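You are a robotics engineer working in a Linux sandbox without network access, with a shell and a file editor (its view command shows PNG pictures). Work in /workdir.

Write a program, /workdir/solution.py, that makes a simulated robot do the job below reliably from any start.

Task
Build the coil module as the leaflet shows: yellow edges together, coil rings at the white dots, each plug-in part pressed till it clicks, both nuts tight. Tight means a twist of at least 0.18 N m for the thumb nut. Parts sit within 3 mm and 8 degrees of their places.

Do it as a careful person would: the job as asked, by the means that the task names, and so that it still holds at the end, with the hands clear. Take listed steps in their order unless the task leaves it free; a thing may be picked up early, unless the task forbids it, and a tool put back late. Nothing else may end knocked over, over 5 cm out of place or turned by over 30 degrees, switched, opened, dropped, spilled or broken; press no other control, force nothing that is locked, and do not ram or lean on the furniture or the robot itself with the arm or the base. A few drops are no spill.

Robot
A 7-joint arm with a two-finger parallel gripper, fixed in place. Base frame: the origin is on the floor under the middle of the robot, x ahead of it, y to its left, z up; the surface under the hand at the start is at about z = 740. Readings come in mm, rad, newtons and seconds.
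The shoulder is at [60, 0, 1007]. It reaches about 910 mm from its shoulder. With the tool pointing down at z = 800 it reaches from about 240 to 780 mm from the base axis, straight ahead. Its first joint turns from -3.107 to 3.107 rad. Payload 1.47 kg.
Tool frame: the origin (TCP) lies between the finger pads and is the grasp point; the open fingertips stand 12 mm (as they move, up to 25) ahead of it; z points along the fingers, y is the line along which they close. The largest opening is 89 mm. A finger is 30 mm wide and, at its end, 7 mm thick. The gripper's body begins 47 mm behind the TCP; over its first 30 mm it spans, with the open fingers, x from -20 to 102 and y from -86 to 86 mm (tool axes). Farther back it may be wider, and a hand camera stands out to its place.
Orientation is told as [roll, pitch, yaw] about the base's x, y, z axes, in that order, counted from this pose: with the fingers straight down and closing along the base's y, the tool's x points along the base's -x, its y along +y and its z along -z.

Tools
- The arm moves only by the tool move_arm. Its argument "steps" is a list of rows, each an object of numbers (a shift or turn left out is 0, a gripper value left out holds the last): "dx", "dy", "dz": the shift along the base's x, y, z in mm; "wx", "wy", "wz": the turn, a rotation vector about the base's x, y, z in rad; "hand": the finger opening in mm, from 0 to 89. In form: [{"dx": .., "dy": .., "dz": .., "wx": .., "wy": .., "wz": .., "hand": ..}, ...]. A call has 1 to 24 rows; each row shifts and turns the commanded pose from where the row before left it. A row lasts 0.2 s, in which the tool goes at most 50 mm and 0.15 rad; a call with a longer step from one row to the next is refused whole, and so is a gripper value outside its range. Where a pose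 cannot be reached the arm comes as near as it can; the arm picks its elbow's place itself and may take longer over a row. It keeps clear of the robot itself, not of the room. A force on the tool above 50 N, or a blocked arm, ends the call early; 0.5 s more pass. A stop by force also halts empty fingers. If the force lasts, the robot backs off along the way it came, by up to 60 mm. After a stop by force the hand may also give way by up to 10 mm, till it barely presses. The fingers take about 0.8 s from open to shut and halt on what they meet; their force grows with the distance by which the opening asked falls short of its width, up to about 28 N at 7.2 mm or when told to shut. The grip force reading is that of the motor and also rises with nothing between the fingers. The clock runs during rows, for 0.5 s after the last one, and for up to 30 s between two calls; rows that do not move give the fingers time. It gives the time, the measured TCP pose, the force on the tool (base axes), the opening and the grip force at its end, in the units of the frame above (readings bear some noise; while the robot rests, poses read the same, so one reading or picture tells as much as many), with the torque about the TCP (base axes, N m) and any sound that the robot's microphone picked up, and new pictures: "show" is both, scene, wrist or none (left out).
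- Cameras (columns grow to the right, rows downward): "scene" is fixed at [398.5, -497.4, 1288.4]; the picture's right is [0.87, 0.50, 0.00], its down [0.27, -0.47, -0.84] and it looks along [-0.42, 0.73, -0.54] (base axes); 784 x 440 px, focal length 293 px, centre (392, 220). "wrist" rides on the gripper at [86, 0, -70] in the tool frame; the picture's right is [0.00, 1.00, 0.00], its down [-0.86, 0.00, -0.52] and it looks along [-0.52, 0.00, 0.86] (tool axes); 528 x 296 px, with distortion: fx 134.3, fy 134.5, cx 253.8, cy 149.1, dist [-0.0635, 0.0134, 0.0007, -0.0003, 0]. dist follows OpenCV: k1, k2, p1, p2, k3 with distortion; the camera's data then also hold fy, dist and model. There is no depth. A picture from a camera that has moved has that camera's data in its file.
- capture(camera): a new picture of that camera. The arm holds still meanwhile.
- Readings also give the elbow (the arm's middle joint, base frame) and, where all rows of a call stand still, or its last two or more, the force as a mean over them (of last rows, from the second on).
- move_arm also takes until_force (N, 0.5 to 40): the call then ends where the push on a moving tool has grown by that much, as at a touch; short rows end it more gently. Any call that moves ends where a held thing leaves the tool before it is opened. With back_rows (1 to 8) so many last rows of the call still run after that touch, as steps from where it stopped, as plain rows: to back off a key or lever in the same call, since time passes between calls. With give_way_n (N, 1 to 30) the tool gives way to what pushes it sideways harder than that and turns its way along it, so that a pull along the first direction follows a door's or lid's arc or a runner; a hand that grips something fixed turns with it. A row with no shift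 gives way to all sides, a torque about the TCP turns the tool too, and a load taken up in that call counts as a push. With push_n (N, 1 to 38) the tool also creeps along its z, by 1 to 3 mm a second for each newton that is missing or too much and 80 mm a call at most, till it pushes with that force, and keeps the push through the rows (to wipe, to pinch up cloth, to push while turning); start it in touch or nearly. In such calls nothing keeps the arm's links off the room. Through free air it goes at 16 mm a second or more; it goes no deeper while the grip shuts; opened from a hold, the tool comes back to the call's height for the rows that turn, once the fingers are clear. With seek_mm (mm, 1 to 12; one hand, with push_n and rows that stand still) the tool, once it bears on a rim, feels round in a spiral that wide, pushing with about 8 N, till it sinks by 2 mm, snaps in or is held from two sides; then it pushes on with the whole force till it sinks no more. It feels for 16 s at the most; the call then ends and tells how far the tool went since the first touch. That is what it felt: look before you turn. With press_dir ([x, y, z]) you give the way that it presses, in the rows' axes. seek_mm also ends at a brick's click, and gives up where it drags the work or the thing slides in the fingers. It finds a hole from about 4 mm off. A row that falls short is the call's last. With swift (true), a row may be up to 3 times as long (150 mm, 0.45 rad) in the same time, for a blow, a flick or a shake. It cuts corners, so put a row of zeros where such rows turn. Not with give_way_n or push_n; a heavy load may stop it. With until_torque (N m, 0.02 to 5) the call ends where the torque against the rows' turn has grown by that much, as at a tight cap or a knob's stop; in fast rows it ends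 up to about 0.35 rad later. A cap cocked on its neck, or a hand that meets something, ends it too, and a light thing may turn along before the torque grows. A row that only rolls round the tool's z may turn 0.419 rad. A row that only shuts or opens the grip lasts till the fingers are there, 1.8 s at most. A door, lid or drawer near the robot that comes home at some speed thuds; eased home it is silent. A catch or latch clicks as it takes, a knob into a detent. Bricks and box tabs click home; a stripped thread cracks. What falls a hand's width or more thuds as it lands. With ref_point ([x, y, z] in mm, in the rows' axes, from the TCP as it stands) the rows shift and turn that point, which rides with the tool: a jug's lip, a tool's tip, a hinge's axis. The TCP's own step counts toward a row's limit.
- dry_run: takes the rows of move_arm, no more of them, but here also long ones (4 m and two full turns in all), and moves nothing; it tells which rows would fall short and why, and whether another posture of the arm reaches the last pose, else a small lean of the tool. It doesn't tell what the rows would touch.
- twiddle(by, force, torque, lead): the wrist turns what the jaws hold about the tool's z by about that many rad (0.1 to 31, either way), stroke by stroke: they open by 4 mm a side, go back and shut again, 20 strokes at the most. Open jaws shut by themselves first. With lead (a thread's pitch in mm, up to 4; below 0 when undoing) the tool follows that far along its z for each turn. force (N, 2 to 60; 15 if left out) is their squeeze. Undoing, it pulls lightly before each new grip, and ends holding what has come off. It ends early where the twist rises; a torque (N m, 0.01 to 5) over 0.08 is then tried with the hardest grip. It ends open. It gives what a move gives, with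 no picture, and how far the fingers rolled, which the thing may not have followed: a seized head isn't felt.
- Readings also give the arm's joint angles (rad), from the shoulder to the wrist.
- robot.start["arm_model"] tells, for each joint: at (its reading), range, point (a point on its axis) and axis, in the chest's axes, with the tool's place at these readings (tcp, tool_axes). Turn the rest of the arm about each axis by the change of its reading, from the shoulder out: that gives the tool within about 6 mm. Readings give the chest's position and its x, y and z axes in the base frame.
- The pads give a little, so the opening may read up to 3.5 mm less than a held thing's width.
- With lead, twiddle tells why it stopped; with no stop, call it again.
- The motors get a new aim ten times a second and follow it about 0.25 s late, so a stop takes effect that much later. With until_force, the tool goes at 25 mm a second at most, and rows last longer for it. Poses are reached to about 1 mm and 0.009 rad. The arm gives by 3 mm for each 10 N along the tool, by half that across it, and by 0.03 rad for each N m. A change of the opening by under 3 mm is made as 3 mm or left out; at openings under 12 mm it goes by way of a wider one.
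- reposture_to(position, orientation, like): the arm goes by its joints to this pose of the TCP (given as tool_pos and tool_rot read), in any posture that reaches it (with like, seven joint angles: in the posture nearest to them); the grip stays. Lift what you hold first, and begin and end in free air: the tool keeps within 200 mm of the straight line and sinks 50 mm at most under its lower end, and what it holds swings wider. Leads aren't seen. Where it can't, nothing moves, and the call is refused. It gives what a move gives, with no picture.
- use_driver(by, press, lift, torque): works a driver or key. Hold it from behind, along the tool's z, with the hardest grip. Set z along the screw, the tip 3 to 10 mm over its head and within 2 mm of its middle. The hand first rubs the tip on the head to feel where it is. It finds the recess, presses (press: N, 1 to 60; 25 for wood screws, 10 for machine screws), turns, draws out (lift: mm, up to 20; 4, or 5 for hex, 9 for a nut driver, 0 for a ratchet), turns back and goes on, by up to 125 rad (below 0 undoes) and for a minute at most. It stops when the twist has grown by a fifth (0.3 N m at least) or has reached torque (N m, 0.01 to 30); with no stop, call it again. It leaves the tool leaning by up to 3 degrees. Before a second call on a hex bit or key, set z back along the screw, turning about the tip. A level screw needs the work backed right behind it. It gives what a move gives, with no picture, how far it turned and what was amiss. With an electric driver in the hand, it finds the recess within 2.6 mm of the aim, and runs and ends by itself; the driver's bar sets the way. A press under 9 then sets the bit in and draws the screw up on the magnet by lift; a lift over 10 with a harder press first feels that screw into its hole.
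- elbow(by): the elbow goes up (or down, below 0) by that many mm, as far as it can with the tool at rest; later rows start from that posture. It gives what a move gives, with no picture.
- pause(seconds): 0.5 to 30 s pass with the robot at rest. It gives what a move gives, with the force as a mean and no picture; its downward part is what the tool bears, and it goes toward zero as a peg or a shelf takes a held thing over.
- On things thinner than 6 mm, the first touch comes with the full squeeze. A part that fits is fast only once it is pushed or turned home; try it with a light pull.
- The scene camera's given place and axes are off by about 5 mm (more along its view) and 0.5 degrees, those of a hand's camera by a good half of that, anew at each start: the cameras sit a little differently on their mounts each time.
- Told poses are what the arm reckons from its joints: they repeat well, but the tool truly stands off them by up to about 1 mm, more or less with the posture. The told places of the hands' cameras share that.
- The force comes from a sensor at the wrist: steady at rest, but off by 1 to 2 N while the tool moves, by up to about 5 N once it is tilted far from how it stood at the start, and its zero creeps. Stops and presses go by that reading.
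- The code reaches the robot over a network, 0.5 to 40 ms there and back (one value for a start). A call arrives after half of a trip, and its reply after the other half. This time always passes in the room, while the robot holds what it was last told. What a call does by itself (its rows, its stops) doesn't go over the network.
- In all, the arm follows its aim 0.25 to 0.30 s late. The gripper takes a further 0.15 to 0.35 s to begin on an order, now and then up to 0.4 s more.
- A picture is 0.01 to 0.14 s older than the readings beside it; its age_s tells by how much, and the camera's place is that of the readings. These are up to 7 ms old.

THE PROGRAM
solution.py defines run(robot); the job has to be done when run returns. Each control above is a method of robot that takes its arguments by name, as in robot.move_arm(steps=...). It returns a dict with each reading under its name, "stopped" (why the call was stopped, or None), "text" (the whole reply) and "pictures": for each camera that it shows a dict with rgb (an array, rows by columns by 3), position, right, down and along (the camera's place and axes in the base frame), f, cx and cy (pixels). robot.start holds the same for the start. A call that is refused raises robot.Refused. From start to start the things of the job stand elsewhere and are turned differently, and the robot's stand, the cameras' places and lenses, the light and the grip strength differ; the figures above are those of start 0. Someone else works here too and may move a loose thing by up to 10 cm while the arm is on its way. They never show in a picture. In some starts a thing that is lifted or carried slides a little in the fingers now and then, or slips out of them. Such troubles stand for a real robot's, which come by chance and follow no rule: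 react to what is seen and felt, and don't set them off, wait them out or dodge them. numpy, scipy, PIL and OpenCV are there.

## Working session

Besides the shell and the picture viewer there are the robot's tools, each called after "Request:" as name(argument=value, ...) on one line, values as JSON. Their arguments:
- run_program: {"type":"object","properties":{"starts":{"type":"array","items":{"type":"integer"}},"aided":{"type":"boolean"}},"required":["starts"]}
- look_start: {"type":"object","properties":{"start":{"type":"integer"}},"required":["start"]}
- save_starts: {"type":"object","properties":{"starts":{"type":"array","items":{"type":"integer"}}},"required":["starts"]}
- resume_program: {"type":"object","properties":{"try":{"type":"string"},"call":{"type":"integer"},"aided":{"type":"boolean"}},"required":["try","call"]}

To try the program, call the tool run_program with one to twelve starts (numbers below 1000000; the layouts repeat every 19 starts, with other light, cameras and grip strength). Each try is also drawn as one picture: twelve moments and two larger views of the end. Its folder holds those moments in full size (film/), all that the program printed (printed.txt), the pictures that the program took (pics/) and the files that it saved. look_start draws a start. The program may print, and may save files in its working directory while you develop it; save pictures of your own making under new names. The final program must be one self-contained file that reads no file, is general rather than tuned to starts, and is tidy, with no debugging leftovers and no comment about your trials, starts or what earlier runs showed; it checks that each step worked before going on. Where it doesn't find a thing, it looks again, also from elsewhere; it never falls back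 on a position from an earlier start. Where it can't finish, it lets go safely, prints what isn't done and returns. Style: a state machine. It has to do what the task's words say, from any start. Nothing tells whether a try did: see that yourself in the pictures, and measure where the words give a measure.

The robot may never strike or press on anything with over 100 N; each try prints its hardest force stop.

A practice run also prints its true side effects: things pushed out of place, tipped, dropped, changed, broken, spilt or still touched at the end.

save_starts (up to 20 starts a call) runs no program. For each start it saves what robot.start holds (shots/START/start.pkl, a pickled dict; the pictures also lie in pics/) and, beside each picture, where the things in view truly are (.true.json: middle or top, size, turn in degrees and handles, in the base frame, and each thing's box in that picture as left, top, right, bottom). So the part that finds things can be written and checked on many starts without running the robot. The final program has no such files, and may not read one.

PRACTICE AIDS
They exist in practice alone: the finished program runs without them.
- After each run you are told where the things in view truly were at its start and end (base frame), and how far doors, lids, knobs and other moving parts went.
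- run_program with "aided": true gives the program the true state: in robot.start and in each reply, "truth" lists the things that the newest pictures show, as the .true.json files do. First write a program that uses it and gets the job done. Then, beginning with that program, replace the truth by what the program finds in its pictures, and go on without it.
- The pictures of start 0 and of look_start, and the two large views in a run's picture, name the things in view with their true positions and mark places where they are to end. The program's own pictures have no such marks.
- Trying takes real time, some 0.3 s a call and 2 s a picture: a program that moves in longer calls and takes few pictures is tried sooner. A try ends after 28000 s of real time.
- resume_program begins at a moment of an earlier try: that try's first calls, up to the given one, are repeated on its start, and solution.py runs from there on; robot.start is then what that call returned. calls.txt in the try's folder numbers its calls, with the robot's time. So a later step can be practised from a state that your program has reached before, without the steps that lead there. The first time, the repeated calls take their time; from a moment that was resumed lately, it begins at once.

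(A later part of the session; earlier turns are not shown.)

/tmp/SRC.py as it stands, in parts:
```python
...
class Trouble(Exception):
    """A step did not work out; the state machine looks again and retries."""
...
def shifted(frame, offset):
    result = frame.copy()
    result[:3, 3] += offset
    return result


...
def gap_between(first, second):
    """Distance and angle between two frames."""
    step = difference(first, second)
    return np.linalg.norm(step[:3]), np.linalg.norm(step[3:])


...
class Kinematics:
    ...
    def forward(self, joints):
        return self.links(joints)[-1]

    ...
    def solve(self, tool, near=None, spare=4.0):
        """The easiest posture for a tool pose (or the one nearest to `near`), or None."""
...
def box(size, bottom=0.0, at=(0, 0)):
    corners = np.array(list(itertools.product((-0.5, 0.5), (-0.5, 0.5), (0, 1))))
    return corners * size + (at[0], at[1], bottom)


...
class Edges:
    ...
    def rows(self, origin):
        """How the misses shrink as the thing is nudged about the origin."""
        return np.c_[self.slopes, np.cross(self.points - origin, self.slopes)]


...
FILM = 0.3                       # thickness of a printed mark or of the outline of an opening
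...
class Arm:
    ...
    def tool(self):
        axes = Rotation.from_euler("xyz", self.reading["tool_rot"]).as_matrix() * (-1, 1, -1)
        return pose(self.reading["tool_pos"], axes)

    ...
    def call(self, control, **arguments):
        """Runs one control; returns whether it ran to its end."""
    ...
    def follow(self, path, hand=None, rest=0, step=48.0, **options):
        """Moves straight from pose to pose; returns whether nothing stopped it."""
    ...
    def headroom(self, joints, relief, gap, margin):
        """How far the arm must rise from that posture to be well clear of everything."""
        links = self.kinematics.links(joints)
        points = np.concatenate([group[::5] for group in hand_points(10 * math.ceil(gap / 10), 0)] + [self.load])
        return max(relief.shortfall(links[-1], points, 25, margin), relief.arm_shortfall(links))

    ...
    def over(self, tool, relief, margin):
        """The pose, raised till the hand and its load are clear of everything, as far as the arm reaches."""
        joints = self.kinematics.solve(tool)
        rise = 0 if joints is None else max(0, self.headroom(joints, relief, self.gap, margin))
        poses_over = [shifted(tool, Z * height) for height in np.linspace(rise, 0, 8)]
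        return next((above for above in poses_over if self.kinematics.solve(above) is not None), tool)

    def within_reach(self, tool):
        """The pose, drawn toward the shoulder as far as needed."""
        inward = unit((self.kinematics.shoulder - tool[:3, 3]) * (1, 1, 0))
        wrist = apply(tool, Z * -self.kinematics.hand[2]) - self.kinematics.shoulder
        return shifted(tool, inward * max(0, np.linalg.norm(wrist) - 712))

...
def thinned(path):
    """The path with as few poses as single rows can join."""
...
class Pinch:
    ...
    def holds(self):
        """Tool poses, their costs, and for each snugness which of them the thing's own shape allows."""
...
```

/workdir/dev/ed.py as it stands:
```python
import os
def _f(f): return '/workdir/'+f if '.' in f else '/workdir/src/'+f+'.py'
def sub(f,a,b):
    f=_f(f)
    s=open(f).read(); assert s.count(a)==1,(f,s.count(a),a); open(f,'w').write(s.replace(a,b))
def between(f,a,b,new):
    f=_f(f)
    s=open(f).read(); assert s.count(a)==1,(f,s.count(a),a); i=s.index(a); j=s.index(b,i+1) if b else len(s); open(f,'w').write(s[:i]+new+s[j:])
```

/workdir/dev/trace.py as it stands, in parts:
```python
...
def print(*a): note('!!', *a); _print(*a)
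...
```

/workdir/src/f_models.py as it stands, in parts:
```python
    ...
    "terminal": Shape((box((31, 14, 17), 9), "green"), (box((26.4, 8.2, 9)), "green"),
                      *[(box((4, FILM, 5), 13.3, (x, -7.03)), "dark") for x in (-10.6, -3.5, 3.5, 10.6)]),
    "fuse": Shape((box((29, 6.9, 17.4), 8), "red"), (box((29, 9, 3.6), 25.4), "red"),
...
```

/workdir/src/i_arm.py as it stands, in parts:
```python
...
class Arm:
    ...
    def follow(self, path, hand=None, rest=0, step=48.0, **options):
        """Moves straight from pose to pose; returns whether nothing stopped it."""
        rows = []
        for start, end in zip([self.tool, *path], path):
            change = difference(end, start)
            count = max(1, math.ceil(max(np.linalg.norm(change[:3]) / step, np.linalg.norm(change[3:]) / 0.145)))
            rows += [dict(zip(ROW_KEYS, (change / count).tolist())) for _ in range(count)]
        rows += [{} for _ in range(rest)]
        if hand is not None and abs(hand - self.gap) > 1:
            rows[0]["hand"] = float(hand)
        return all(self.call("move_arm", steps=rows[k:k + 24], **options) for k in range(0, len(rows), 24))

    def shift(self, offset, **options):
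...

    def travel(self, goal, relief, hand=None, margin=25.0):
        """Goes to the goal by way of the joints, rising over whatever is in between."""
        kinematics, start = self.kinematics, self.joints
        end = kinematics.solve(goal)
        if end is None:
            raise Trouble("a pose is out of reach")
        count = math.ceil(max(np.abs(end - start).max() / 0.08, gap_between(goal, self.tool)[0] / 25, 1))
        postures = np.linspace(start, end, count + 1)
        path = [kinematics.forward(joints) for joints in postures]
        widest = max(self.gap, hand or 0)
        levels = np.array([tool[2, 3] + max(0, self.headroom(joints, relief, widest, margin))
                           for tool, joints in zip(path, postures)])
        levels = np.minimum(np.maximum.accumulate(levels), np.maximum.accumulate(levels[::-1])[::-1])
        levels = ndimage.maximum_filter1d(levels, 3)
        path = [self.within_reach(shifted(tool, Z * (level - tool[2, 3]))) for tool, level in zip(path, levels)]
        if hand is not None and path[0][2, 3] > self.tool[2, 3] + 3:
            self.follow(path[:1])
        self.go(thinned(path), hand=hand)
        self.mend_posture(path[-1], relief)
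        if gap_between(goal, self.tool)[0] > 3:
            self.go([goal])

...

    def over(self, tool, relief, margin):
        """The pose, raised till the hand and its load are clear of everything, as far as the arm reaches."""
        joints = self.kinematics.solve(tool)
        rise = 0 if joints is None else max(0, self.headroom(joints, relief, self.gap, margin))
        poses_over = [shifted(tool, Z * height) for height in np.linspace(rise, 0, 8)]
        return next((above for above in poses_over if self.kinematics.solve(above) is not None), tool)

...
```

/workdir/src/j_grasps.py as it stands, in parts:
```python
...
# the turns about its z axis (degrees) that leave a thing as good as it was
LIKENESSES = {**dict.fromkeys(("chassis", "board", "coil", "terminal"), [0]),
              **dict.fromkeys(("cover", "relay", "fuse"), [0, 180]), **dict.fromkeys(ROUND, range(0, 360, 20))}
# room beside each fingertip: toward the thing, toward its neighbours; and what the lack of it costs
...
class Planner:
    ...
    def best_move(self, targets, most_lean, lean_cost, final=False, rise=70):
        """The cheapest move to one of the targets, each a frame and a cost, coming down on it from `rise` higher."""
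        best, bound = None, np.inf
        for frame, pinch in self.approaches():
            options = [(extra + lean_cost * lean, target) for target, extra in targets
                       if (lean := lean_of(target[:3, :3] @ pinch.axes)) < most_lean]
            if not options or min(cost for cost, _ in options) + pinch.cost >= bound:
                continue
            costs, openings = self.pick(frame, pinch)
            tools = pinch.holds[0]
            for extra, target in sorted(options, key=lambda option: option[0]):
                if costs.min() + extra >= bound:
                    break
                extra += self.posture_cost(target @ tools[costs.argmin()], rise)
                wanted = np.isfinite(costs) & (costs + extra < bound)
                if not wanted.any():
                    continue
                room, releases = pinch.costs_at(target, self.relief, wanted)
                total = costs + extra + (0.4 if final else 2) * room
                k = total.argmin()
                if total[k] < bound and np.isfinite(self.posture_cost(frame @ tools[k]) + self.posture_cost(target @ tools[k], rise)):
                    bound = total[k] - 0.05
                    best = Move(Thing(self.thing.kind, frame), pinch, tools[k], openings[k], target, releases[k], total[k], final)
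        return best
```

```bash
cd /workdir/dev; export OMP_NUM_THREADS=1; cat > e.py <<'E'
from ed import *
sub('i_arm','''        return all(self.call("move_arm", steps=rows[k:k + 24], **options) for k in range(0, len(rows), 24))
''','''        for first in range(0, len(rows), 24):
            if not self.call("move_arm", steps=rows[first:first + 24], **options):
                return False
            if "out of reach" in self.reading["text"]:
                break
        return True
''')
between('i_arm','    def travel(self','    def over(self','''    def path_to(self, end, relief, gap):
        """Tool poses along the joints' straight way to a posture, raised over whatever is in between."""
        kinematics, start = self.kinematics, self.joints
        count = math.ceil(max(np.abs(end - start).max() / 0.08, gap_between(kinematics.forward(end), self.tool)[0] / 25, 1))
        postures = np.linspace(start, end, count + 1)
        path = [kinematics.forward(joints) for joints in postures]
        levels = np.array([tool[2, 3] + max(0, self.headroom(joints, relief, gap, 25)) for tool, joints in zip(path, postures)])
        levels = np.minimum(np.maximum.accumulate(levels), np.maximum.accumulate(levels[::-1])[::-1])
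        levels = ndimage.maximum_filter1d(levels, 3)
        return [self.within_reach(shifted(tool, Z * (level - tool[2, 3]))) for tool, level in zip(path, levels)]

    def travel(self, goal, relief, hand=None):
        """Goes to the goal over whatever is in between: by rows, or by the joints where the wrist has to flip."""
        end, gap = self.kinematics.solve(goal), max(self.gap, hand or 0)
        if end is None:
            raise Trouble("a pose is out of reach")
        flips = self.joints[5] * end[5] < 0
        for by_joints in (flips, not flips):
            path = self.path_to(end, relief, gap)
            if hand is not None and path[0][2, 3] > self.tool[2, 3] + 3:
                self.follow(path[:1])
            self.go(path[:1] if by_joints else thinned(path), hand=hand)
            self.swing(path[-1], end, relief, gap)
            if (np.array(gap_between(path[-1], self.tool)) < (25, 0.15)).all():
                break
        else:
            raise Trouble("the arm does not get to a pose")
        if gap_between(goal, self.tool)[0] > 3:
            self.go([goal])

    def go(self, path, hand=None):
        if not self.follow(path, hand=hand, rest=1):
            raise Trouble(f"the way was blocked: {self.reading['stopped']}")

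    def swing(self, tool, like, relief, gap):
        """Unless the arm is at the pose with its elbow up, goes there by the joints, high enough for the hand's swing."""
        kinematics = self.kinematics
        end = kinematics.solve(tool, near=like, spare=0)
        if end is None or np.abs(self.joints - end).max() < 0.45 and gap_between(tool, self.tool)[0] < 4:
            return
        for _ in range(3):
            rise = max(self.headroom(joints, relief, gap, 45) for joints in self.postures_to(end, 0.12))
            higher = kinematics.solve(self.within_reach(shifted(kinematics.forward(end), Z * (rise + 5))), near=end, spare=0)
            if rise < 8 or higher is None:
                break
            self.go([self.within_reach(shifted(self.tool, Z * (rise + 5)))])
            end = higher
        if rise > 30 and higher is None:
            return
        for joints in self.postures_to(end, 0.8)[1:]:
            stop = kinematics.forward(joints)
            angles = Rotation.from_matrix(stop[:3, :3] * (-1, 1, -1)).as_euler("xyz")
            with contextlib.suppress(Trouble):      # a stop that is refused is left out
                self.call("reposture_to", position=stop[:3, 3].tolist(), orientation=angles.tolist(), like=joints.tolist())
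            if self.reading["stopped"]:
                raise Trouble("the arm met something as it changed its posture")
        if gap_between(kinematics.forward(end), self.tool)[0] < 25:
            self.go([tool])

    def postures_to(self, end, step):
        return np.linspace(self.joints, end, math.ceil(np.abs(end - self.joints).max() / step) + 1)

''')
sub('f_models','''*[(box((4, FILM, 5), 13.3, (x, -7.03)), "dark") for x in (-10.6, -3.5, 3.5, 10.6)]),''','''*[(box((4, FILM, 5), 13.3, (x, y)), "dark") for x in (-10.6, -3.5, 3.5, 10.6) for y in (-7.03, 7.03)]),''')
sub('j_grasps','''("chassis", "board", "coil", "terminal"), [0]),
              **dict.fromkeys(("cover", "relay", "fuse"), [0, 180])''','''("chassis", "board", "coil"), [0]),
              **dict.fromkeys(("cover", "relay", "terminal", "fuse"), [0, 180])''')
sub('j_grasps','''            tools = pinch.holds[0]
''','''            tools = pinch.holds[0]
            if final and self.thing.kind == "nut":          # the wrist has to turn it about its own axis
                costs = np.where(np.hypot(*tools[:, :2, 3].T) < 2.5, costs, np.inf)
''')
E
python e.py; cd ..; grep -n "terminal" src/*.py | cut -c1-200; grep -n "margin=" src/*.py; cat src/g_search.py
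```

```text
src/f_models.py:10:           "terminal": [(26, -49)], "fuse": [(-26, -49)]}
src/f_models.py:34:            "relay": ((29.2, 13.4), (23.4, 8.0), "black"), "terminal": ((32.5, 15.6), (27.3, 10.4), "green"),
src/f_models.py:93:    "terminal": Shape((box((31, 14, 17), 9), "green"), (box((26.4, 8.2, 9)), "green"),
src/g_search.py:5:         "terminal": ("green", (0, 0, 14)), "fuse": ("red", (0, 0, 19)), "nut": ("yellow", (0, 0, 9)),
src/j_grasps.py:13:    "terminal": [(Y, (0, 0, 17.5), (31, 14, 17), 0), (X, (0, 0, 17.5), (31, 14, 17), 0.3),
src/j_grasps.py:25:              **dict.fromkeys(("cover", "relay", "terminal", "fuse"), [0, 180]), **dict.fromkeys(ROUND, range(0, 360, 20))}
src/k_world.py:3:COUNTS = {"sleeve": 2, "capacitor": 2, "relay": 2, "terminal": 1, "fuse": 1, "nut": 2, "coil": 8}
src/k_world.py:5:LEAST_SCORE = {"coil": 0.28, "sleeve": 0.33, "capacitor": 0.35, "relay": 0.35, "terminal": 0.38, "fuse": 0.38, "nut": 0.38,
# ---------------------------------------------------------------- finding things in pictures

# the paint by which a loose thing is spotted, and where on the thing that paint centres
MARKS = {"coil": ("black", (RING_X, 0, 52.5)), "capacitor": ("blue", (0, 0, 24)), "relay": ("orange", (0, 0, 21)),
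         "terminal": ("green", (0, 0, 14)), "fuse": ("red", (0, 0, 19)), "nut": ("yellow", (0, 0, 9)),
         "sleeve": ("white", (0, 0, 38)), "cover": ("dark", (0, 0, 18)), "board": ("dark", (0, 0, 18)),
         **{kind: ("grey", (0, 0, 10)) for kind in ("chassis", "rack", "tray", "holder", "board rest", "cover rest")},
         "leaflet foot": ("grey", (0, 0, 15))}
FREE, FLAT = np.ones(6), np.array([1.0, 1, 0, 0, 0, 1])


def tumbles(tilts, spins, step):
    """Rotations with the given tilts of a thing's z axis and spins about it, at all headings."""
    return Rotation.from_euler("ZXZ", lattice(np.arange(0, 360, step), tilts, spins), degrees=True).as_matrix()


UPRIGHT = tumbles([0], [0], 10)
ANY_WAY_UP = np.r_[UPRIGHT, tumbles([20, 45, 135, 180], np.arange(0, 360, 30), 30),
                   tumbles([70, 84, 96, 110], [0, 22, -22, 50, -50, 90, -90, 130, -130, 158, -158, 180], 12)]
ASKEW = Rotation.from_euler("ZXY", lattice(np.arange(0, 360, 6), *[np.arange(-30, 31, 10)] * 2), degrees=True).as_matrix()
ANY_AXIS = np.r_[tumbles([0, 180], [0], 360), tumbles([20, 40, 60, 75, 90, 105, 120, 140, 160], [0], 12)]


def nearness(views, points, mask="clear"):
    """For each view and point, how much the view has to say about it."""
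    offsets = (points - view.eye.astype(points.dtype) for view in views)
    merits = np.array([sample(getattr(view, mask), view.project(points)) / np.sqrt(np.einsum("ij,ij->i", offset, offset))
                       for view, offset in zip(views, offsets)])
    return merits * (merits > np.minimum(0.7 * merits.max(0), 1 / 370))


def rate(shape, frames, views, blur):
    """How well the shape at each of the frames explains the views."""
    merits = nearness(views, frames[:, :3, :3] @ shape.middle + frames[:, :3, 3], "within")
    total, weight = np.zeros(len(frames)), 0.25 * merits.max(0) + 1e-9
    for view, merit in zip(views, merits):
        chosen = np.nonzero(merit)[0]
        for part in (chosen[k:k + 1000] for k in range(0, len(chosen), 1000)):
            score, seen = view.agreement(shape, frames[part], blur)
            total[part] += score * seen * merit[part]
            weight[part] += seen * merit[part]
    return total / weight


def grounded(shape, frames, highest):
    """The frames, raised or lowered till the shape's foot is between the table and that height over it."""
    foot = (frames[:, 2, :3] @ shape.extremes.T).min(1) + frames[:, 2, 3] - TABLE_Z
    frames[:, 2, 3] += np.clip(foot, -0.5, highest) - foot
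    return frames


def improve(kind, frame, views, freedom, scale=4.0, highest=20):
    """The best pose near a rough one, found by ever finer random trials."""
    shape, random = SHAPES[kind], np.random.default_rng(1)
    spread = np.diag(np.repeat((scale, 1.3 * scale / shape.radius), 3) * freedom)
    for blur in (2, 2, 2, 0.8, 0.8, 0.8, 0.8):
        steps = np.r_[np.zeros((1, 6)), random.normal(size=(50 if freedom is FLAT else 130, 6)) @ spread]
        rotations = turns(steps[:, 3:]) @ frame[:3, :3]
        trials = poses(apply(frame, shape.middle) + steps[:, :3] - rotations @ shape.middle, rotations)
        scores = rate(shape, grounded(shape, trials, highest), views, blur)
        best = np.argsort(-scores)[:len(steps) // 10]
        frame = nudged(frame @ pose(shape.middle), steps[best].mean(0)) @ pose(-shape.middle)
        frame = grounded(shape, frame[None], highest)[0]
        values, vectors = np.linalg.eigh(0.6 * np.cov(steps[best].T) + 0.35 * spread.T @ spread)
        spread = (vectors * np.sqrt(np.maximum(values, 0))).T
    return Thing(kind, frame, rate(shape, frame[None], views, 0.8)[0])


def best_guesses(kind, frames, views, freedom, count, highest=20):
    """The `count` most promising and distinct of many guessed poses, each improved; best first."""
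    shape = SHAPES[kind]
    scores = rate(shape, grounded(shape, frames, highest), views, 2)
    marks = shape.middle + np.outer((-1, 1), Z) * shape.radius if kind in ROUND else shape.corners[[0, -1]]
    marks = frames[:, :3, :3] @ marks.T + frames[:, :3, 3:]
    found = []
    least = max(0.1, 0.7 * scores.max(initial=0))
    while len(found) < count and scores.max(initial=0) > least:
        best = scores.argmax()
        found.append(improve(kind, frames[best], views, freedom, highest=highest))
        scores[np.abs(marks - marks[best]).max((1, 2)) < max(8, 0.3 * shape.radius)] = 0
    return sorted(found, key=lambda thing: -thing.score)


def votes(views, points, paint, merits=None):
    """How much the views agree that there is that paint at each point."""
    merits = nearness(views, points) if merits is None else merits
    total = np.zeros(len(points))
    for view, merit in zip(views, merits):
        seen = np.nonzero(merit)[0]
        total[seen] += merit[seen] * sample(view.paints[PAINTS.index(paint)], view.project(points[seen]))
    return total / (merits.sum(0) + 0.1 * merits.max(0) + 1e-9) * ((merits > 0).sum(0) > 1)


class Space:
    """A block of the room over the table, in which the views are searched for patches of paint."""

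    STEP = 3.5

    def __init__(self, views, frame, half_width, half_depth, possible, height):
        axes = [np.arange(-half_width, half_width, self.STEP), np.arange(-half_depth, half_depth, self.STEP),
                np.arange(3, height, self.STEP)]
        self.views, self.size = views, [len(axis) for axis in axes]
        self.points = apply(frame, lattice(*axes)).astype(np.float32)
        self.open = np.nonzero(possible(self.points))[0]
        for view in views:
            table = cv2.erode(view.paints[0] & view.clear, np.ones((5, 5)))
            self.open = self.open[sample(table, view.project(self.points[self.open])) < 0.9]
        self.merits = nearness(views, self.points[self.open])

    def patches(self, paint, count, known=()):
        """The middles of the clearest patches of that paint that are not on known things."""
        vote = np.zeros(len(self.points), np.float32)
        vote[self.open] = votes(self.views, self.points[self.open], paint, self.merits) ** 2
        vote[vote < 0.15] = 0
        whole = vote.copy()
        for thing in known:
            near = np.nonzero(vote)[0]
            near = near[np.linalg.norm(self.points[near] - thing.centre, axis=1) < thing.shape.radius + 5]
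            vote[near[thing.distance(self.points[near]) < 5]] = 0
        vote = ndimage.gaussian_filter(vote.reshape(self.size), 1.4, mode="constant", truncate=2.5)
        vote -= 1.3 * ndimage.uniform_filter(whole.reshape(self.size), 15, mode="constant")
        peaks = np.nonzero(((vote == ndimage.maximum_filter(vote, 5)) & (vote > 0.04)).ravel())[0]
        return self.points[peaks[np.argsort(-vote.ravel()[peaks])[:count]]].astype(float)


def spot(kind, patch, views, highest=20):
    """Likely poses of a thing whose marking paint is at the patch."""
    marks = MARKS[kind][1] + np.outer((-24, -12, 0, 12, 24) if kind == "sleeve" else [0], Z)
    attitudes = ANY_AXIS if kind in ROUND else ASKEW if kind in ("board", "cover") else ANY_WAY_UP
    guesses = np.concatenate([poses(patch - attitudes @ mark, attitudes) for mark in marks])
    guesses = guesses[np.abs(grounded(SHAPES[kind], guesses.copy(), highest) - guesses)[:, 2, 3] < 8]
    found = best_guesses(kind, guesses, views, FREE, 4, highest)
    for level in (0, PLATE_TOP) if kind == "coil" else ():
        standing = poses(patch - UPRIGHT @ marks[0], UPRIGHT)
        if abs(standing[0, 2, 3] - TABLE_Z - level) < 16:
            standing[:, 2, 3] = TABLE_Z + level
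            found += [Thing(kind, thing.frame, thing.score + 0.04) for thing in best_guesses(kind, standing, views, FLAT, 2)]
    return found


def fit(things, views, freedoms, others=(), reaches=(2.5, 2, 1.5, 1.2, 1.2), calibrate=False):
    """Sets the things' outlines on the pictures' edges, and with `calibrate` the camera on its mount.

    Returns the share of the outlines that found an edge."""
    camera = views[0].camera
    for reach in reaches:
        stiffness = [np.repeat((0.05, 0.05 * thing.shape.radius ** 2), 3) / (freedom ** 2 + 1e-12)
                     for thing, freedom in zip(things, freedoms)]
        normal = np.diag(np.concatenate(stiffness + [np.repeat((0.1, 1e4), 3) * (1 if calibrate else 1e12)]))
        pull, support = np.zeros(len(normal)), [[0.0]]
        for index, thing in enumerate(things):
            slots = np.r_[6 * index:6 * index + 6, -6:0]
            for view in itertools.compress(views, nearness(views, thing.centre[None], "within")[:, 0]):
                edges = Edges(thing, view, reach, in_the_way(thing, view, others))
                on_mount = (-edges.rows(view.eye).reshape(-1, 3) @ view.told[:3, :3]).reshape(-1, 6)
                rows = np.c_[edges.rows(thing.centre), on_mount]
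                normal[np.ix_(slots, slots)] += rows.T @ (rows * edges.weights[:, None])
                pull[slots] += rows.T @ (edges.weights * edges.misses)
                support.append(edges.weights)
        steps = 1.2 * np.linalg.solve(normal, pull).reshape(-1, 6)
        for thing, step in zip(things, steps):
            thing.frame = nudged(thing.frame @ pose(thing.shape.middle), step) @ pose(-thing.shape.middle)
        if calibrate:
            camera.mount = nudged(camera.mount, steps[-1])
    return np.concatenate(support).mean()


def lay_flat(thing, views, others):
    """Lets a thing on the table rest on a face of its own, if the views allow that."""
    shape, hull = thing.shape, ConvexHull(thing.shape.extremes)
    normals = hull.equations[:, :3] @ thing.frame[:3, :3].T
    spans = hull.points[hull.simplices[:, 1:]] - hull.points[hull.simplices[:, :1]]
    areas = np.linalg.norm(np.cross(spans[:, 0], spans[:, 1]), axis=1) * (normals[:, 2] < -0.98)
    frame = nudged(thing.frame @ pose(shape.middle), np.r_[0, 0, 0, np.cross(Z, normals[areas.argmax()])]) @ pose(-shape.middle)
    flat = Thing(thing.kind, grounded(shape, frame[None], 0)[0])
    if areas.any() and np.linalg.norm(flat.centre - thing.centre) < 2.5:
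        fit([flat], views, [FLAT], others, (1.5, 1.2))
        scores = rate(shape, np.array([thing.frame, flat.frame]), views, 0.8)
        if scores[1] > scores[0] - 0.04:
            thing.frame = flat.frame


def in_the_way(thing, view, others):
    """Those of the other things that may hide some of the thing."""
    sight = view.eye - thing.centre
    result = []
    for other in others:
        offset = other.centre - thing.centre
        aside = offset - sight * np.clip(offset @ sight / (sight @ sight), 0, 1)
        if other is not thing and other.kind != "cover" and np.linalg.norm(aside) < thing.shape.radius + other.shape.radius:
            result.append(other)
    return result


def find_bench(views):
    """A frame at the middle of the bench's front edge, y to the back, and the bench's half width."""
    axis = np.arange(-1000, 1000, 6.0)
    points = lattice(axis, axis, [TABLE_Z])
    table = np.max([sample(view.paints[0] & view.clear, view.project(points)) for view in views], 0) > 0.5
    table = ndimage.binary_opening(table.reshape(len(axis), -1), np.ones((4, 4)))
    labels = ndimage.label(ndimage.binary_closing(table, np.ones((17, 17))))[0]
    points = points[(labels == np.bincount(labels.ravel())[1:].argmax() + 1).ravel() & table.ravel()]
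    angles = np.radians(np.arange(-180, 180, 0.5))
    depths = points[::3, :2] @ np.array([np.cos(angles), np.sin(angles)])
    fronts = np.percentile(depths, 0.3, axis=0)
    best = ((depths < fronts + 30).sum(0) * (fronts > 100)).argmax()
    frame = flat_pose(*(direction(angles[best]) * fronts[best])[:2], TABLE_Z, angles[best] - math.pi / 2)
    local = apply(inverse(frame), points)
    left, right = np.percentile(local[local[:, 1] < 250, 0], (0.3, 99.7))
    return frame @ pose(((left + right) / 2, 0, 0)), (right - left) / 2


def find_plate(kind, views, frame, half_width, half_depth, headings, known):
    """The likeliest pose of a big flat thing round the frame, off the known things."""
    paint, mark = MARKS[kind]
    level = 16 if kind in ("board", "cover") else 0
    spots = apply(frame, lattice(np.arange(-half_width, half_width, 8), np.arange(-half_depth, half_depth, 8), [level]))
    spots = spots[votes(views, spots + mark[2] * Z, paint) > 0.4]
    for other, height in itertools.product(known, (5, 20)):
        spots = spots[other.distance(spots + (height - level) * Z) > 10]
    yaws = heading(frame[:3, 0]) + np.radians(headings)
    guesses = poses(np.repeat(spots, len(yaws), 0), np.tile(turns(np.outer(yaws, Z)), (len(spots), 1, 1)))
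    found = best_guesses(kind, guesses, views, FREE if level else FLAT, 4)
    return next((thing for thing in found if all(other.distance(thing.centre[None]) > 5 for other in known)), None)
```

```bash
cd /workdir; cat src/c_shapes.py src/d_view.py src/f_models.py; sed -n 254,263p src/k_world.py
```

```text
# ---------------------------------------------------------------- shapes made of convex pieces

PAINTS = ("table", "grey", "dark", "black", "white", "blue", "green", "yellow", "orange", "red")


def box(size, bottom=0.0, at=(0, 0)):
    corners = np.array(list(itertools.product((-0.5, 0.5), (-0.5, 0.5), (0, 1))))
    return corners * size + (at[0], at[1], bottom)


def drum(diameter, height, bottom=0.0, at=(0, 0), sides=16, top=None):
    angles = np.arange(sides) * 2 * math.pi / sides
    rim = np.c_[np.cos(angles), np.sin(angles), 0 * angles] * 0.5 / math.cos(math.pi / sides / 1.7)
    return np.r_[rim * diameter, rim * (top or diameter) + Z * height] + (at[0], at[1], bottom)


def oval_ring(thickness, width, height, bottom, x):
    """Hull of an oval wire ring that stands in the y-z plane."""
    points = []
    for swell in np.radians([-90, -55, -20, 20, 55, 90]):
        radius = (width - thickness + thickness * math.cos(swell)) / 2
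        for angle in np.radians(np.arange(0, 181, 30)):
            reach = (height - width) / 2 + radius * math.sin(angle)
            points += [(x + thickness / 2 * math.sin(swell), radius * math.cos(angle),
                        bottom + height / 2 + side * reach) for side in (-1, 1)]
    return np.array(points)


def spread_picks(weights, count):
    """Indices of `count` items, evenly spread and as frequent as their weights."""
    total = np.cumsum(weights)
    return np.searchsorted(total, (np.arange(count) + 0.5) / count * total[-1])


class Shape:
    """Convex pieces, each a set of corners with the name of its paint."""

    def __init__(self, *pieces, probes=None):
        self.parts, self.pieces = pieces, [corners for corners, _ in pieces]
        self.paints = np.array([PAINTS.index(paint) if paint else -1 for _, paint in pieces])
        self.corners = np.concatenate(self.pieces)
        planes, edges, sides, owners, first = [], [], [], [], 0
        self.hulls = [ConvexHull(corners) for corners in self.pieces]
        for index, hull in enumerate(self.hulls):
            planes.append(np.unique(hull.equations.round(5), axis=0))
            for face, triangle in enumerate(hull.simplices):
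                for opposite, other in enumerate(hull.neighbors[face]):
                    normals = hull.equations[[face, other], :3]
                    if face < other and normals[0] @ normals[1] < 0.9995:
                        edges.append(np.delete(triangle, opposite) + first)
                        sides.append(normals)
                        owners.append(index)
            first += len(hull.points)
        self.edges, self.sides, self.owners = np.array(edges), np.array(sides), np.array(owners)
        self.creased = (self.sides[:, 0] * self.sides[:, 1]).sum(1) < 0.5
        self.planes = np.concatenate(planes)
        self.first_planes = np.cumsum([0] + [len(group) for group in planes[:-1]])
        self.extremes = self.corners[ConvexHull(self.corners).vertices]
        self.middle = (self.corners.min(0) + self.corners.max(0)) / 2
        self.radius = np.linalg.norm(self.corners - self.middle, axis=1).max()
        self.probe_count = probes or (24 if self.radius < 60 else 60)
        self._sketches = {}

    def distance(self, points):
        """About how far outside the shape the points lie; negative inside."""
        outsides = (part @ self.planes[:, :3].T + self.planes[:, 3] for part in np.array_split(points, len(points) // 2000 + 1))
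        return np.concatenate([np.maximum.reduceat(outside, self.first_planes, axis=1).min(1) for outside in outsides])

    def hides(self, points, eye, pieces=None):
        """Which of the points the shape, or its first pieces, hide from the eye (all in its frame)."""
        outside = points @ self.planes[:, :3].T + self.planes[:, 3] + 0.12
        rate = (eye - points) @ self.planes[:, :3].T
        crossing = -outside / np.where(np.abs(rate) < 1e-9, 1e-9, rate)
        enter = np.maximum.reduceat(np.where(rate <= -1e-9, crossing, 0.0), self.first_planes, axis=1)
        leave = np.minimum.reduceat(np.where(rate > -1e-9, crossing, 1.0), self.first_planes, axis=1)
        return (np.maximum(enter, 0.0) < np.minimum(leave, 1.0))[:, :pieces].any(1)

    def outline(self, eye, spacing):
        """Evenly spread points on the edges that the eye sees, their directions and pieces."""
        start, end = self.corners[self.edges.T]
        sight = unit(eye - start)
        facing = (self.sides * sight[:, None]).sum(2)
        drawn = (facing[:, 0] * facing[:, 1] < 0) | (self.creased & (facing.min(1) > 0.15))
        lengths = np.linalg.norm(np.cross(end - start, sight), axis=1) * drawn
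        total = np.cumsum(lengths)
        stations = np.arange(spacing / 2, total[-1], spacing)
        edge = np.searchsorted(total, stations)
        points = end[edge] + (start - end)[edge] * ((total[edge] - stations) / lengths[edge])[:, None]
        seen = ~self.hides(points, eye)
        return points[seen], unit(end - start)[edge[seen]], self.owners[edge[seen]]

    def skin(self):
        """Points spread evenly over the pieces' faces, their normals and paints."""
        triangles = np.concatenate([hull.points[hull.simplices] for hull in self.hulls])
        normals = np.concatenate([hull.equations[:, :3] for hull in self.hulls])
        paints = np.repeat(self.paints, [len(hull.simplices) for hull in self.hulls])
        spans = triangles[:, 1:] - triangles[:, :1]
        face = spread_picks(np.linalg.norm(np.cross(spans[:, 0], spans[:, 1]), axis=1), 25 * self.probe_count)
        shares = np.random.default_rng(0).dirichlet(np.ones(3), len(face))
        return np.einsum("ni,nij->nj", shares, triangles[face]), normals[face], paints[face]

    def _sketch(self, toward):
        """Probes on the paint, just beside the shape, on its edges and a step along those."""
        count, eye = self.probe_count, self.middle + toward * (160 + self.radius)
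        points, normals, paints = self.skin
        facing = np.maximum((normals * unit(eye - points)).sum(1) - 0.2, 0)
        facing[facing > 0] *= ~self.hides(points[facing > 0], eye)
        shown = np.bincount(paints + 1, facing)[paints + 1]
        on = spread_picks(facing * (paints >= 0) / np.sqrt(shown + 1e-9), count)
        edge, along, owners = self.outline(eye, self.radius / 14)
        aside = unit(np.cross(along, eye - edge)) * (2 + self.radius / 50)
        beside, beside_paints = np.r_[edge + aside, edge - aside], np.tile(self.paints[owners], 2)
        empty = ~self.hides(2 * beside - eye, eye)
        off = spread_picks(empty * (beside_paints >= 0) + 1e-9, count)
        lined = spread_picks(np.ones(len(edge)), 2 * count)
        probes = np.r_[points[on], beside[off], edge[lined], edge[lined] + along[lined]]
        return probes.astype(np.float32), np.r_[paints[on], beside_paints[off]]

    def sketches(self, towards):
        """The probes and their paints for each of many lines of sight."""
        cells = np.round(towards * 3).astype(int)
        _, first, back = np.unique(cells @ (1, 8, 64), return_index=True, return_inverse=True)
        cells = [tuple(cell) for cell in cells[first]]
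        for cell in set(cells) - set(self._sketches):
            self._sketches[cell] = self._sketch(unit(cell))
        return [np.array(part)[back] for part in zip(*map(self._sketches.get, cells))]
# ---------------------------------------------------------------- pictures

TABLE_COLOUR = np.array([0.72, 1.0, 1.16], np.float32)
# hue, its tolerance (degrees) and the least saturation of each bright paint
HUES = {"blue": (200, 30, 0.14), "green": (105, 35, 0.05), "yellow": (30, 22, 0.08),
        "orange": (-9, 20, 0.14), "red": (-42, 22, 0.12)}


def sample(image, pixels, method=cv2.INTER_LINEAR):
    """The image's values at any array of pixel positions; zero outside, and at most one for an image of bytes."""
    flat = pixels.reshape(-1, 2).astype(np.float32)
    padded = np.zeros((len(flat) // 4096 + 1, 4096 if len(flat) >= 4096 else len(flat) + 1, 2), np.float32)
    padded.reshape(-1, 2)[:len(flat)] = flat
    values = cv2.remap(image, padded, None, method) / np.float32(255 if image.dtype == np.uint8 else 1)
    return values.reshape((-1,) + image.shape[2:])[:len(flat)].reshape(pixels.shape[:-1] + image.shape[2:])


class Camera:
    """What is learnt about a camera: how it truly sits on its mount, how it shows the table."""

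    def __init__(self):
        self.mount = np.eye(4)
        self.table = TABLE_COLOUR * 130

    def meter(self, image):
        red, green, blue = np.moveaxis(image, 2, 0)
        table = (blue > 1.38 * red) & (blue < 2.0 * red) & (green > 1.2 * red) & (blue > 1.07 * green) & (green > 50)
        if table.sum() > 1500:
            self.table = np.median(image[table & (blue >= np.percentile(blue[table], 35))], 0)
        return self.table


class View:
    """A picture, freed of distortion, with its camera's pose."""

    def __init__(self, picture, camera, last_row=np.inf):
        raw = np.asarray(picture["rgb"], np.float32)
        lens = np.array([[picture["f"], 0, picture["cx"]], [0, picture.get("fy", picture["f"]), picture["cy"]], Z])
        self.lens = lens + np.outer((20, 12, 0), Z)
        bend = np.array(picture.get("dist", np.zeros(5)), float)
        size = raw.shape[1] + 40, raw.shape[0] + 24
        source = cv2.initUndistortRectifyMap(lens, bend, None, self.lens, size, cv2.CV_32FC2)[0]
        self.image = np.maximum(cv2.remap(raw, source, None, cv2.INTER_CUBIC), 0)
        self.within = ((source > 1) & (source < np.array(raw.shape[1::-1]) - 2)).all(2) * np.uint8(255)
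        self.within[[0, -1]] = self.within[:, [0, -1]] = 0
        self.clear = self.within * (source[..., 1] < last_row)
        axes = np.array([picture["right"], picture["down"], picture["along"]]).T
        self.told = pose(picture["position"], Rotation.from_matrix(axes).as_matrix())
        self.camera, self.table = camera, camera.meter(raw)
        self._layers = {}

    @property
    def frame(self):
        return self.told @ self.camera.mount

    @property
    def eye(self):
        return self.frame[:3, 3]

    @property
    def matrix(self):
        return self.lens @ inverse(self.frame)[:3]

    def project(self, points):
        matrix = self.matrix.astype(points.dtype)
        scaled = points @ matrix[:, :3].T + matrix[:, 3]
        return np.clip(scaled[..., :2] / np.maximum(scaled[..., 2:], 1e-3), -3000, 3000)

    def cover(self, pieces):
        """Marks what convex pieces (base frame) hide as not to be used."""
        for corners in pieces:
            hull = cv2.convexHull(np.round(self.project(corners)).astype(np.int32))
            cv2.fillConvexPoly(self.clear, hull, 0)
            cv2.polylines(self.clear, [hull], True, 0, 2)

    def paints(self):
        """For each paint, how much each pixel looks like it."""
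        colour = cv2.GaussianBlur(self.image, (0, 0), 0.5) * (TABLE_COLOUR / self.table) + 0.04
        red, green, blue = np.moveaxis(colour / colour.sum(2, keepdims=True), 2, 0)
        warm, leafy = red - blue + 0.03, 2 * green - red - blue - 0.03
        light, strength = np.log(colour.max(2)), np.hypot(warm, leafy)
        hue = np.degrees(np.arctan2(leafy, warm))
        dull = ramp(strength, 0.11, 0.06)
        paints = {name: ramp(np.abs((hue - middle + 180) % 360 - 180), width, width / 2)
                  * ramp(strength, least, least + 0.1) * ramp(light, -1.8, -1.2)
                  for name, (middle, width, least) in HUES.items()}
        paints["table"] = ramp(np.hypot(warm + 0.13, 1.4 * (leafy - 0.01)), 0.075, 0.04) * ramp(light, -0.9, -0.5)
        paints["grey"] = dull * ramp(light, -1.1, -0.6)
        paints["dark"] = ramp(strength, 0.2, 0.1) * ramp(light, -0.25, -0.7)
        paints["black"] = ramp(strength, 0.3, 0.15) * ramp(light, -0.8, -1.5)
        paints["white"] = ramp(strength, 0.2, 0.12) * ramp(warm, -0.025, 0.015) * ramp(light, -0.7, -0.3)
        return (np.array([paints[name] for name in PAINTS]) * 255.9).astype(np.uint8)

    def grain(self):
        """The edges' strength times the cosine and sine of twice their direction."""
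        across, down = (cv2.Scharr(self.image, -1, *order) / 16 for order in ((1, 0), (0, 1)))
        grain = np.array([(down ** 2 - across ** 2).sum(2), -2 * (across * down).sum(2)])
        power = (across ** 2 + down ** 2).sum(2)
        return grain / (0.6 * power + 0.8 * cv2.GaussianBlur(power, (0, 0), 1.3) + 20 ** 2)

    def layers(self, blur):
        """The paints and the grain, blurred and in 75ths, in one flat array."""
        if blur not in self._layers:
            layers = [cv2.GaussianBlur(layer, (0, 0), blur) for layer in (*self.paints / np.float32(255), *self.grain())]
            self._layers[blur] = np.round(np.array(layers) * 75).astype(np.int8).ravel()
        return self._layers[blur]

    def agreement(self, shape, frames, blur):
        """How well the shape at each frame explains the picture, and the share of it that is in view."""
        rotations, count = frames[:, :3, :3], shape.probe_count
        sight = unit(self.eye - rotations @ shape.middle - frames[:, :3, 3])
        probes, paints = shape.sketches(np.einsum("nji,nj->ni", rotations, sight))
        matrices = (self.matrix @ frames).astype(np.float32)
        scaled = matrices[:, :, :3] @ probes.transpose(0, 2, 1) + matrices[:, :, 3:]
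        column, row = (scaled[:, axis] / np.maximum(scaled[:, 2], 1) for axis in (0, 1))
        height, width = self.clear.shape
        index = (np.clip(row[:, :4 * count] + 0.5, 0, height - 1).astype(np.int32) * width
                 + np.clip(column[:, :4 * count] + 0.5, 0, width - 1).astype(np.int32))
        layers, clear = self.layers(blur), self.clear.ravel()[index] > 0
        painted = layers[index[:, :2 * count] + paints * self.clear.size]
        across, down = (along[:, 4 * count:] - along[:, 2 * count:4 * count] for along in (column, row))
        cosine, sine = (layers[index[:, 2 * count:] + (len(PAINTS) + k) * self.clear.size] for k in (0, 1))
        lined = (cosine * (across ** 2 - down ** 2) + 2 * across * down * sine) / (across ** 2 + down ** 2 + 1e-6)
        values = (np.c_[painted, lined] * clear).reshape(len(frames), 4, count).sum(2) / 75
        shares = values / (clear.reshape(len(frames), 4, count).sum(2) + 0.1 * count)
        return shares @ (0.5, -0.45, 0.3 + 0.15 * blur, 0.3 + 0.15 * blur), clear.mean(1)


class Edges:
    """A thing's outline matched to the nearest edges of one picture."""

    def __init__(self, thing, view, reach, others=()):
        shape, eye = thing.shape, view.eye
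        pixel_mm = np.linalg.norm(eye - thing.centre) / view.lens[0, 0]
        points, along, _ = shape.outline(apply(inverse(thing.frame), eye), pixel_mm * max(1.5, shape.radius / 40))
        points, along = apply(thing.frame, points), along @ thing.frame[:3, :3].T
        seen = sample(view.clear, view.project(points)) > 0.99
        for other in others:
            seen[seen] = ~other.hides(points[seen], eye)
        self.points = points[seen]
        pixels = view.project(self.points)
        slopes = np.stack([view.project(self.points + 0.1 * axis) - pixels for axis in (X, Y, Z)], -1) * 10
        tangents = unit(np.einsum("nij,nj->ni", slopes, along[seen]))
        normals = tangents[:, ::-1] * (1, -1)
        self.slopes = np.einsum("ni,nij->nj", normals, slopes)
        steps = np.arange(-math.ceil(2 * reach + 3), math.ceil(2 * reach + 3) + 1) / 2
        line = pixels[:, None] + steps[:, None] * normals[:, None]
        profile = sum(sample(view.image, line + side * tangents[:, None], cv2.INTER_CUBIC)
                      for side in (-0.8, 0, 0.8)) / 3
        rise = np.linalg.norm(profile[:, 2:] - profile[:, :-2], axis=2)
        before, here, after = rise[:, :-2], rise[:, 1:-1], rise[:, 2:]
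        merit = ((here >= before) & (here > after)) * here / (here + 25) * np.exp(-(steps[2:-2] / reach) ** 2)
        pick = np.arange(len(merit)), merit.argmax(1)
        curve = np.minimum(before[pick] - 2 * here[pick] + after[pick], -1e-6)
        self.misses = steps[2:-2][pick[1]] + np.clip(0.25 * (before[pick] - after[pick]) / curve, -0.5, 0.5)
        contrast = (merit[pick] > 0) * here[pick] ** 2 / (here[pick] ** 2 + 12 ** 2)
        self.weights = contrast / (1 + (self.misses / (0.3 * reach)) ** 2)

    def rows(self, origin):
        """How the misses shrink as the thing is nudged about the origin."""
        return np.c_[self.slopes, np.cross(self.points - origin, self.slopes)]
# ---------------------------------------------------------------- the things of the job (mm)

FILM = 0.3                       # thickness of a printed mark or of the outline of an opening
STUD_X, STUD_TOP = 124.0, 113.0
BOARD_THICKNESS = 2.0
SOCKET_HEIGHT = 8.0
BOARD_LEVEL = 19.0               # the board's underside on the chassis
COIL_PLACES = [(x, y) for x in (-80, 80) for y in (-51, -17, 17, 51)]
SOCKETS = {"coil": COIL_PLACES, "capacitor": [(-33, 1.2), (33, 1.2)], "relay": [(-26, 52), (26, 52)],
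           "terminal": [(26, -49)], "fuse": [(-26, -49)]}
PLATE_TOP = 10.0                 # of the rack, the tray and the holder
FUSE_SLOT = (70, 24, PLATE_TOP)  # on the tray
RACK_POCKETS = [(x, y) for x in (-93, -31, 31, 93) for y in (-24, 24)]
# where parts are kept: the plate, and the frames on it
HOMES = {"coil": ("rack", [flat_pose(x, y, PLATE_TOP, yaw) for x, y in RACK_POCKETS for yaw in (0, math.pi)]),
         "sleeve": ("holder", [flat_pose(x, 0, PLATE_TOP) for x in (-90, 90)]),
         "nut": ("holder", [flat_pose(x, 0, PLATE_TOP) for x in (-28, 28)])}
RING_X = 19.0
ROUND = ("capacitor", "sleeve", "nut")


def pocket(outer, inner, height, bottom, at, paint):
    """A rim with its opening; round if the sizes are numbers."""
    if np.ndim(outer) == 0:
        return [(drum(outer, height, bottom, at), paint), (drum(inner, FILM, bottom + height, at), None)]
    return [(box((*outer, height), bottom, at), paint), (box((*inner, FILM), bottom + height, at), None)]


def board_shape():
    top = BOARD_THICKNESS
    pieces = [(box((270, 150, top)), "green"), (box((270, 6.7, FILM), top, (0, -71.65)), "yellow"),
              (box((19.5, 38, 32), top), "black")]
    rims = {"coil": ((52.3, 13.8), (46.3, 8.2), "white"), "capacitor": (18.4, 12.8, "black"),
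            "relay": ((29.2, 13.4), (23.4, 8.0), "black"), "terminal": ((32.5, 15.6), (27.3, 10.4), "green"),
            "fuse": ((33.0, 12.6), (27.4, 6.0), "red")}
    for kind, (outer, inner, paint) in rims.items():
        for at in SOCKETS[kind]:
            pieces += pocket(outer, inner, SOCKET_HEIGHT, top, at, paint)
    pieces += [(drum(8.4, FILM, top, (x + 19.5, y - 12.1), 12), "white") for x, y in COIL_PLACES]
    pieces += [(drum(17, FILM, top, (x, 0)), "yellow") for x in (-STUD_X, STUD_X)]
    return Shape(*pieces)


def chassis_shape():
    pieces = [(box((288, 165, 10), 0, (0, 3.5)), "grey"), (box((289.6, 7.4, 16.2), 0, (0, -83.3)), "yellow")]
    pieces += [(box((225, 4.8, 8), 10, (0, y)), "grey") for y in (-66, 0, 66)]
    for x in (-STUD_X, STUD_X):
        pieces += [(drum(5.8, STUD_TOP - 10, 10, (x, 0), 8), None), (drum(15.6, 9, 10, (x, 0), 12), "grey")]
    return Shape(*pieces)


def tray_shape():
    pieces = [(box((197.5, 88, 10)), "grey")]
    for y in (-24, 24):
        pieces += pocket(19.5, 14, 7.2, 10, (-70, y), "grey") + pocket((30, 15.8), (24.5, 10.5), 7.2, 10, (0, y), "grey")
    pieces += pocket((31.5, 9.6), (26, 3.6), 7.2, 10, FUSE_SLOT[:2], "grey")
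    return Shape(*pieces, *pocket((34, 16.8), (28.5, 11.4), 7.2, 10, (70, -24), "grey"))


def rack_shape():
    pockets = [pocket((54.3, 16.7), (48.7, 11.5), 7.2, 10, at, "grey") for at in RACK_POCKETS]
    return Shape((box((257, 88, 10)), "grey"), *itertools.chain(*pockets))


def rest_shape(width, depth):
    return Shape((box((width, depth, 10)), "grey"),
                 *[(box((10, depth, 9), 10, (side * (width / 2 - 15), 0)), "grey") for side in (-1, 1)])


def module_shape(fitted):
    """The chassis with what is fitted to it so far; of the clear cover only the handle."""
    pieces = []
    for kind, frame in [("chassis", np.eye(4)), *fitted]:
        pieces += [(apply(frame, corners), paint) for corners, paint in SHAPES[kind].parts[kind == "cover":]]
    return Shape(*pieces, probes=150)


def leaflet_shape(width, height):
    return Shape((np.r_[box((width, 2, 0))[::2], box((width, 2, 0), height, (0, 0.5 * height))[::2]], "grey"))


SHAPES = {
    "board rest": rest_shape(176, 140), "cover rest": rest_shape(178, 120),
    "leaflet": leaflet_shape(460, 275), "leaflet foot": leaflet_shape(420, 110), "back row": leaflet_shape(800, 275),
    "chassis": chassis_shape(), "board": board_shape(), "tray": tray_shape(), "rack": rack_shape(),
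    "holder": Shape((box((217, 47, 10)), "grey"), *[(drum(5, 10, 10, (x, 0), 8), None) for x in (-28, 28)]),
    "cover": Shape((box((274, 130, 3)), None), (box((60, 16, 23), 3), "dark")),
    "coil": Shape((box((45.8, 7.8, 11.4)), "dark"),
                  *[(drum(1.4, 29.4, 11.4, (x, 0), 6), None) for x in (-RING_X, 0, RING_X)],
                  (oval_ring(6.7, 18, 29, 38, RING_X), "black")),
    "capacitor": Shape((drum(17.8, 30, 9), "blue"), (drum(11.6, 9), "dark"), (drum(14.5, FILM, 39), "grey")),
    "relay": Shape((box((29, 13, 26), 8), "orange"), (box((22.4, 7.2, 8)), "dark")),
    "terminal": Shape((box((31, 14, 17), 9), "green"), (box((26.4, 8.2, 9)), "green"),
                      *[(box((4, FILM, 5), 13.3, (x, y)), "dark") for x in (-10.6, -3.5, 3.5, 10.6) for y in (-7.03, 7.03)]),
    "fuse": Shape((box((29, 6.9, 17.4), 8), "red"), (box((29, 9, 3.6), 25.4), "red"),
                  *[(box((8.1, 1, 8), 0, (x, 0)), None) for x in (-8, 8)]),
    "sleeve": Shape((drum(14.7, 76), "white"), (drum(7.3, FILM, 76), "dark")),
    "nut": Shape((drum(25.6, 11.3, 3.7), "yellow"), (drum(13, 3.7), "yellow"), (drum(6.1, FILM, 15), None)),
}


class Thing:
    """Something on the bench: its kind, its pose, and how well the pictures bear that out."""

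    def __init__(self, kind, frame, score=0.0):
        self.kind, self.frame, self.score = kind, frame, score
        self.shape = SHAPES[kind]

    @property
    def centre(self):
        return apply(self.frame, self.shape.middle)

    def distance(self, points):
        return self.shape.distance(apply(inverse(self.frame), points))

    def hides(self, points, eye):
        back = inverse(self.frame)
        return self.shape.hides(apply(back, points), apply(back, eye))

    def clashes(self, other):
        """Whether the two would have to share room, or this would be out of sight under a plate."""
        if np.linalg.norm(self.centre - other.centre) > self.shape.radius + other.shape.radius:
            return False
        points = apply(self.frame, self.shape.skin[0][::3])
        if self.kind == other.kind:
            return (other.distance(points) < 0.5).mean() > 0.12
        if other.shape.radius < 60:
            return (other.distance(points) < -2.5).mean() > 0.06
        back = inverse(other.frame)
        return other.shape.hides(apply(back, points + 2 * Z), apply(back, self.centre + 900 * Z), pieces=1).mean() > 0.15
    def parking_places(self, thing, relief):
        """Frames, with costs, at which a plate lies level and within easy reach on the table or on other plates."""
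        half = thing.shape.extremes.max(0)
        under = lattice(np.linspace(-half[0], half[0], 40), np.linspace(-half[1], half[1], 24), [0])
        quarters = [((under[:, :2] * signs) > 15).all(1) for signs in lattice((-1, 1), (-1, 1))]
        plates = Relief(self.bench, [other for other in self.big.values() if other.kind not in PINCHES or other is self.chassis])
        spots = apply(self.bench, lattice(np.arange(-500, 501, 20), np.arange(80, 400, 20), [0]))
        spots = spots[np.abs(np.linalg.norm((spots - self.shoulder)[:, :2], axis=1) - 520) < 150]
        places = []
        for rotation in turns(np.outer(np.radians(np.arange(0, 360, 15)), Z)):
```

```bash
cd /workdir; export OMP_NUM_THREADS=1; grep -n "top=" src/*.py | cut -c1-120; grep -n "hand_down(" src/*.py | cut -c1-150; grep -n "[^_.a-z]fit(" src/*.py | cut -c1-110; cat > dev/x.py <<'E'
import ast,re,glob
s='\n\n'.join(open(f).read() for f in sorted(glob.glob('/workdir/src/*.py')))
t=ast.parse(s)
names=set()
for n in ast.walk(t):
    if isinstance(n,(ast.FunctionDef,ast.ClassDef)): names.add(n.name)
    if isinstance(n,ast.Name) and isinstance(n.ctx,ast.Store): names.add(n.id)
    if isinstance(n,ast.Attribute) and isinstance(n.ctx,ast.Store): names.add(n.attr)
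    if isinstance(n,ast.arg): names.add(n.arg)
print([n for n in names if len(re.findall(r'\b%s\b'%n,s))<2])
for f in ast.walk(t):
    if isinstance(f,ast.FunctionDef):
        loads={n.id for n in ast.walk(f) if isinstance(n,ast.Name) and isinstance(n.ctx,ast.Load)}
        st={n.id for n in ast.walk(f) if isinstance(n,ast.Name) and isinstance(n.ctx,ast.Store)}|{a.arg for a in f.args.args}
        u=st-loads-{'_','self'}
        if u: print(f.name,u)
print(max(map(len,s.split('\n'))), sum(len(l)>130 for l in s.split('\n')))
E
python dev/x.py
```

```text
src/c_shapes.py:11:def drum(diameter, height, bottom=0.0, at=(0, 0), sides=16, top=None):
src/a_geometry.py:112:def hand_down(camera_side, lean=0.0):
src/i_arm.py:179:            axes = turn(direction(outward + math.pi / 2) * -lean) @ hand_down(outward + side + swing)
src/g_search.py:141:def fit(things, views, freedoms, others=(), reaches=(2.5, 2, 1.5, 1.2, 1.2), calibrate=Fal
src/g_search.py:177:        fit([flat], views, [FLAT], others, (1.5, 1.2))
src/k_world.py:138:                fit(plates, views, [freedom_of(plate.kind) for plate in plates], plates,
src/k_world.py:152:        fit([found], views, [freedom_of(thing.kind)], self.things(thing))
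src/k_world.py:170:            fit([found], views, [FREE if wide and not self.fitted else FLAT], self.loose, (
src/k_world.py:184:            fit([best], views, [FREE], self.things(old))
src/k_world.py:220:            fit([thing], views, [FREE], self.things(), (2, 1.5, 1.2, 1.2))
src/l_job.py:222:        fit([thing], [view], [FLAT], world.things(self.part), (2, 1.5, 1.2))
src/l_job.py:282:            fit([base], [view], [FLAT], world.things(base), (2, 1.5, 1.2))
[]
arm_shortfall {'tool'}
137 7
```

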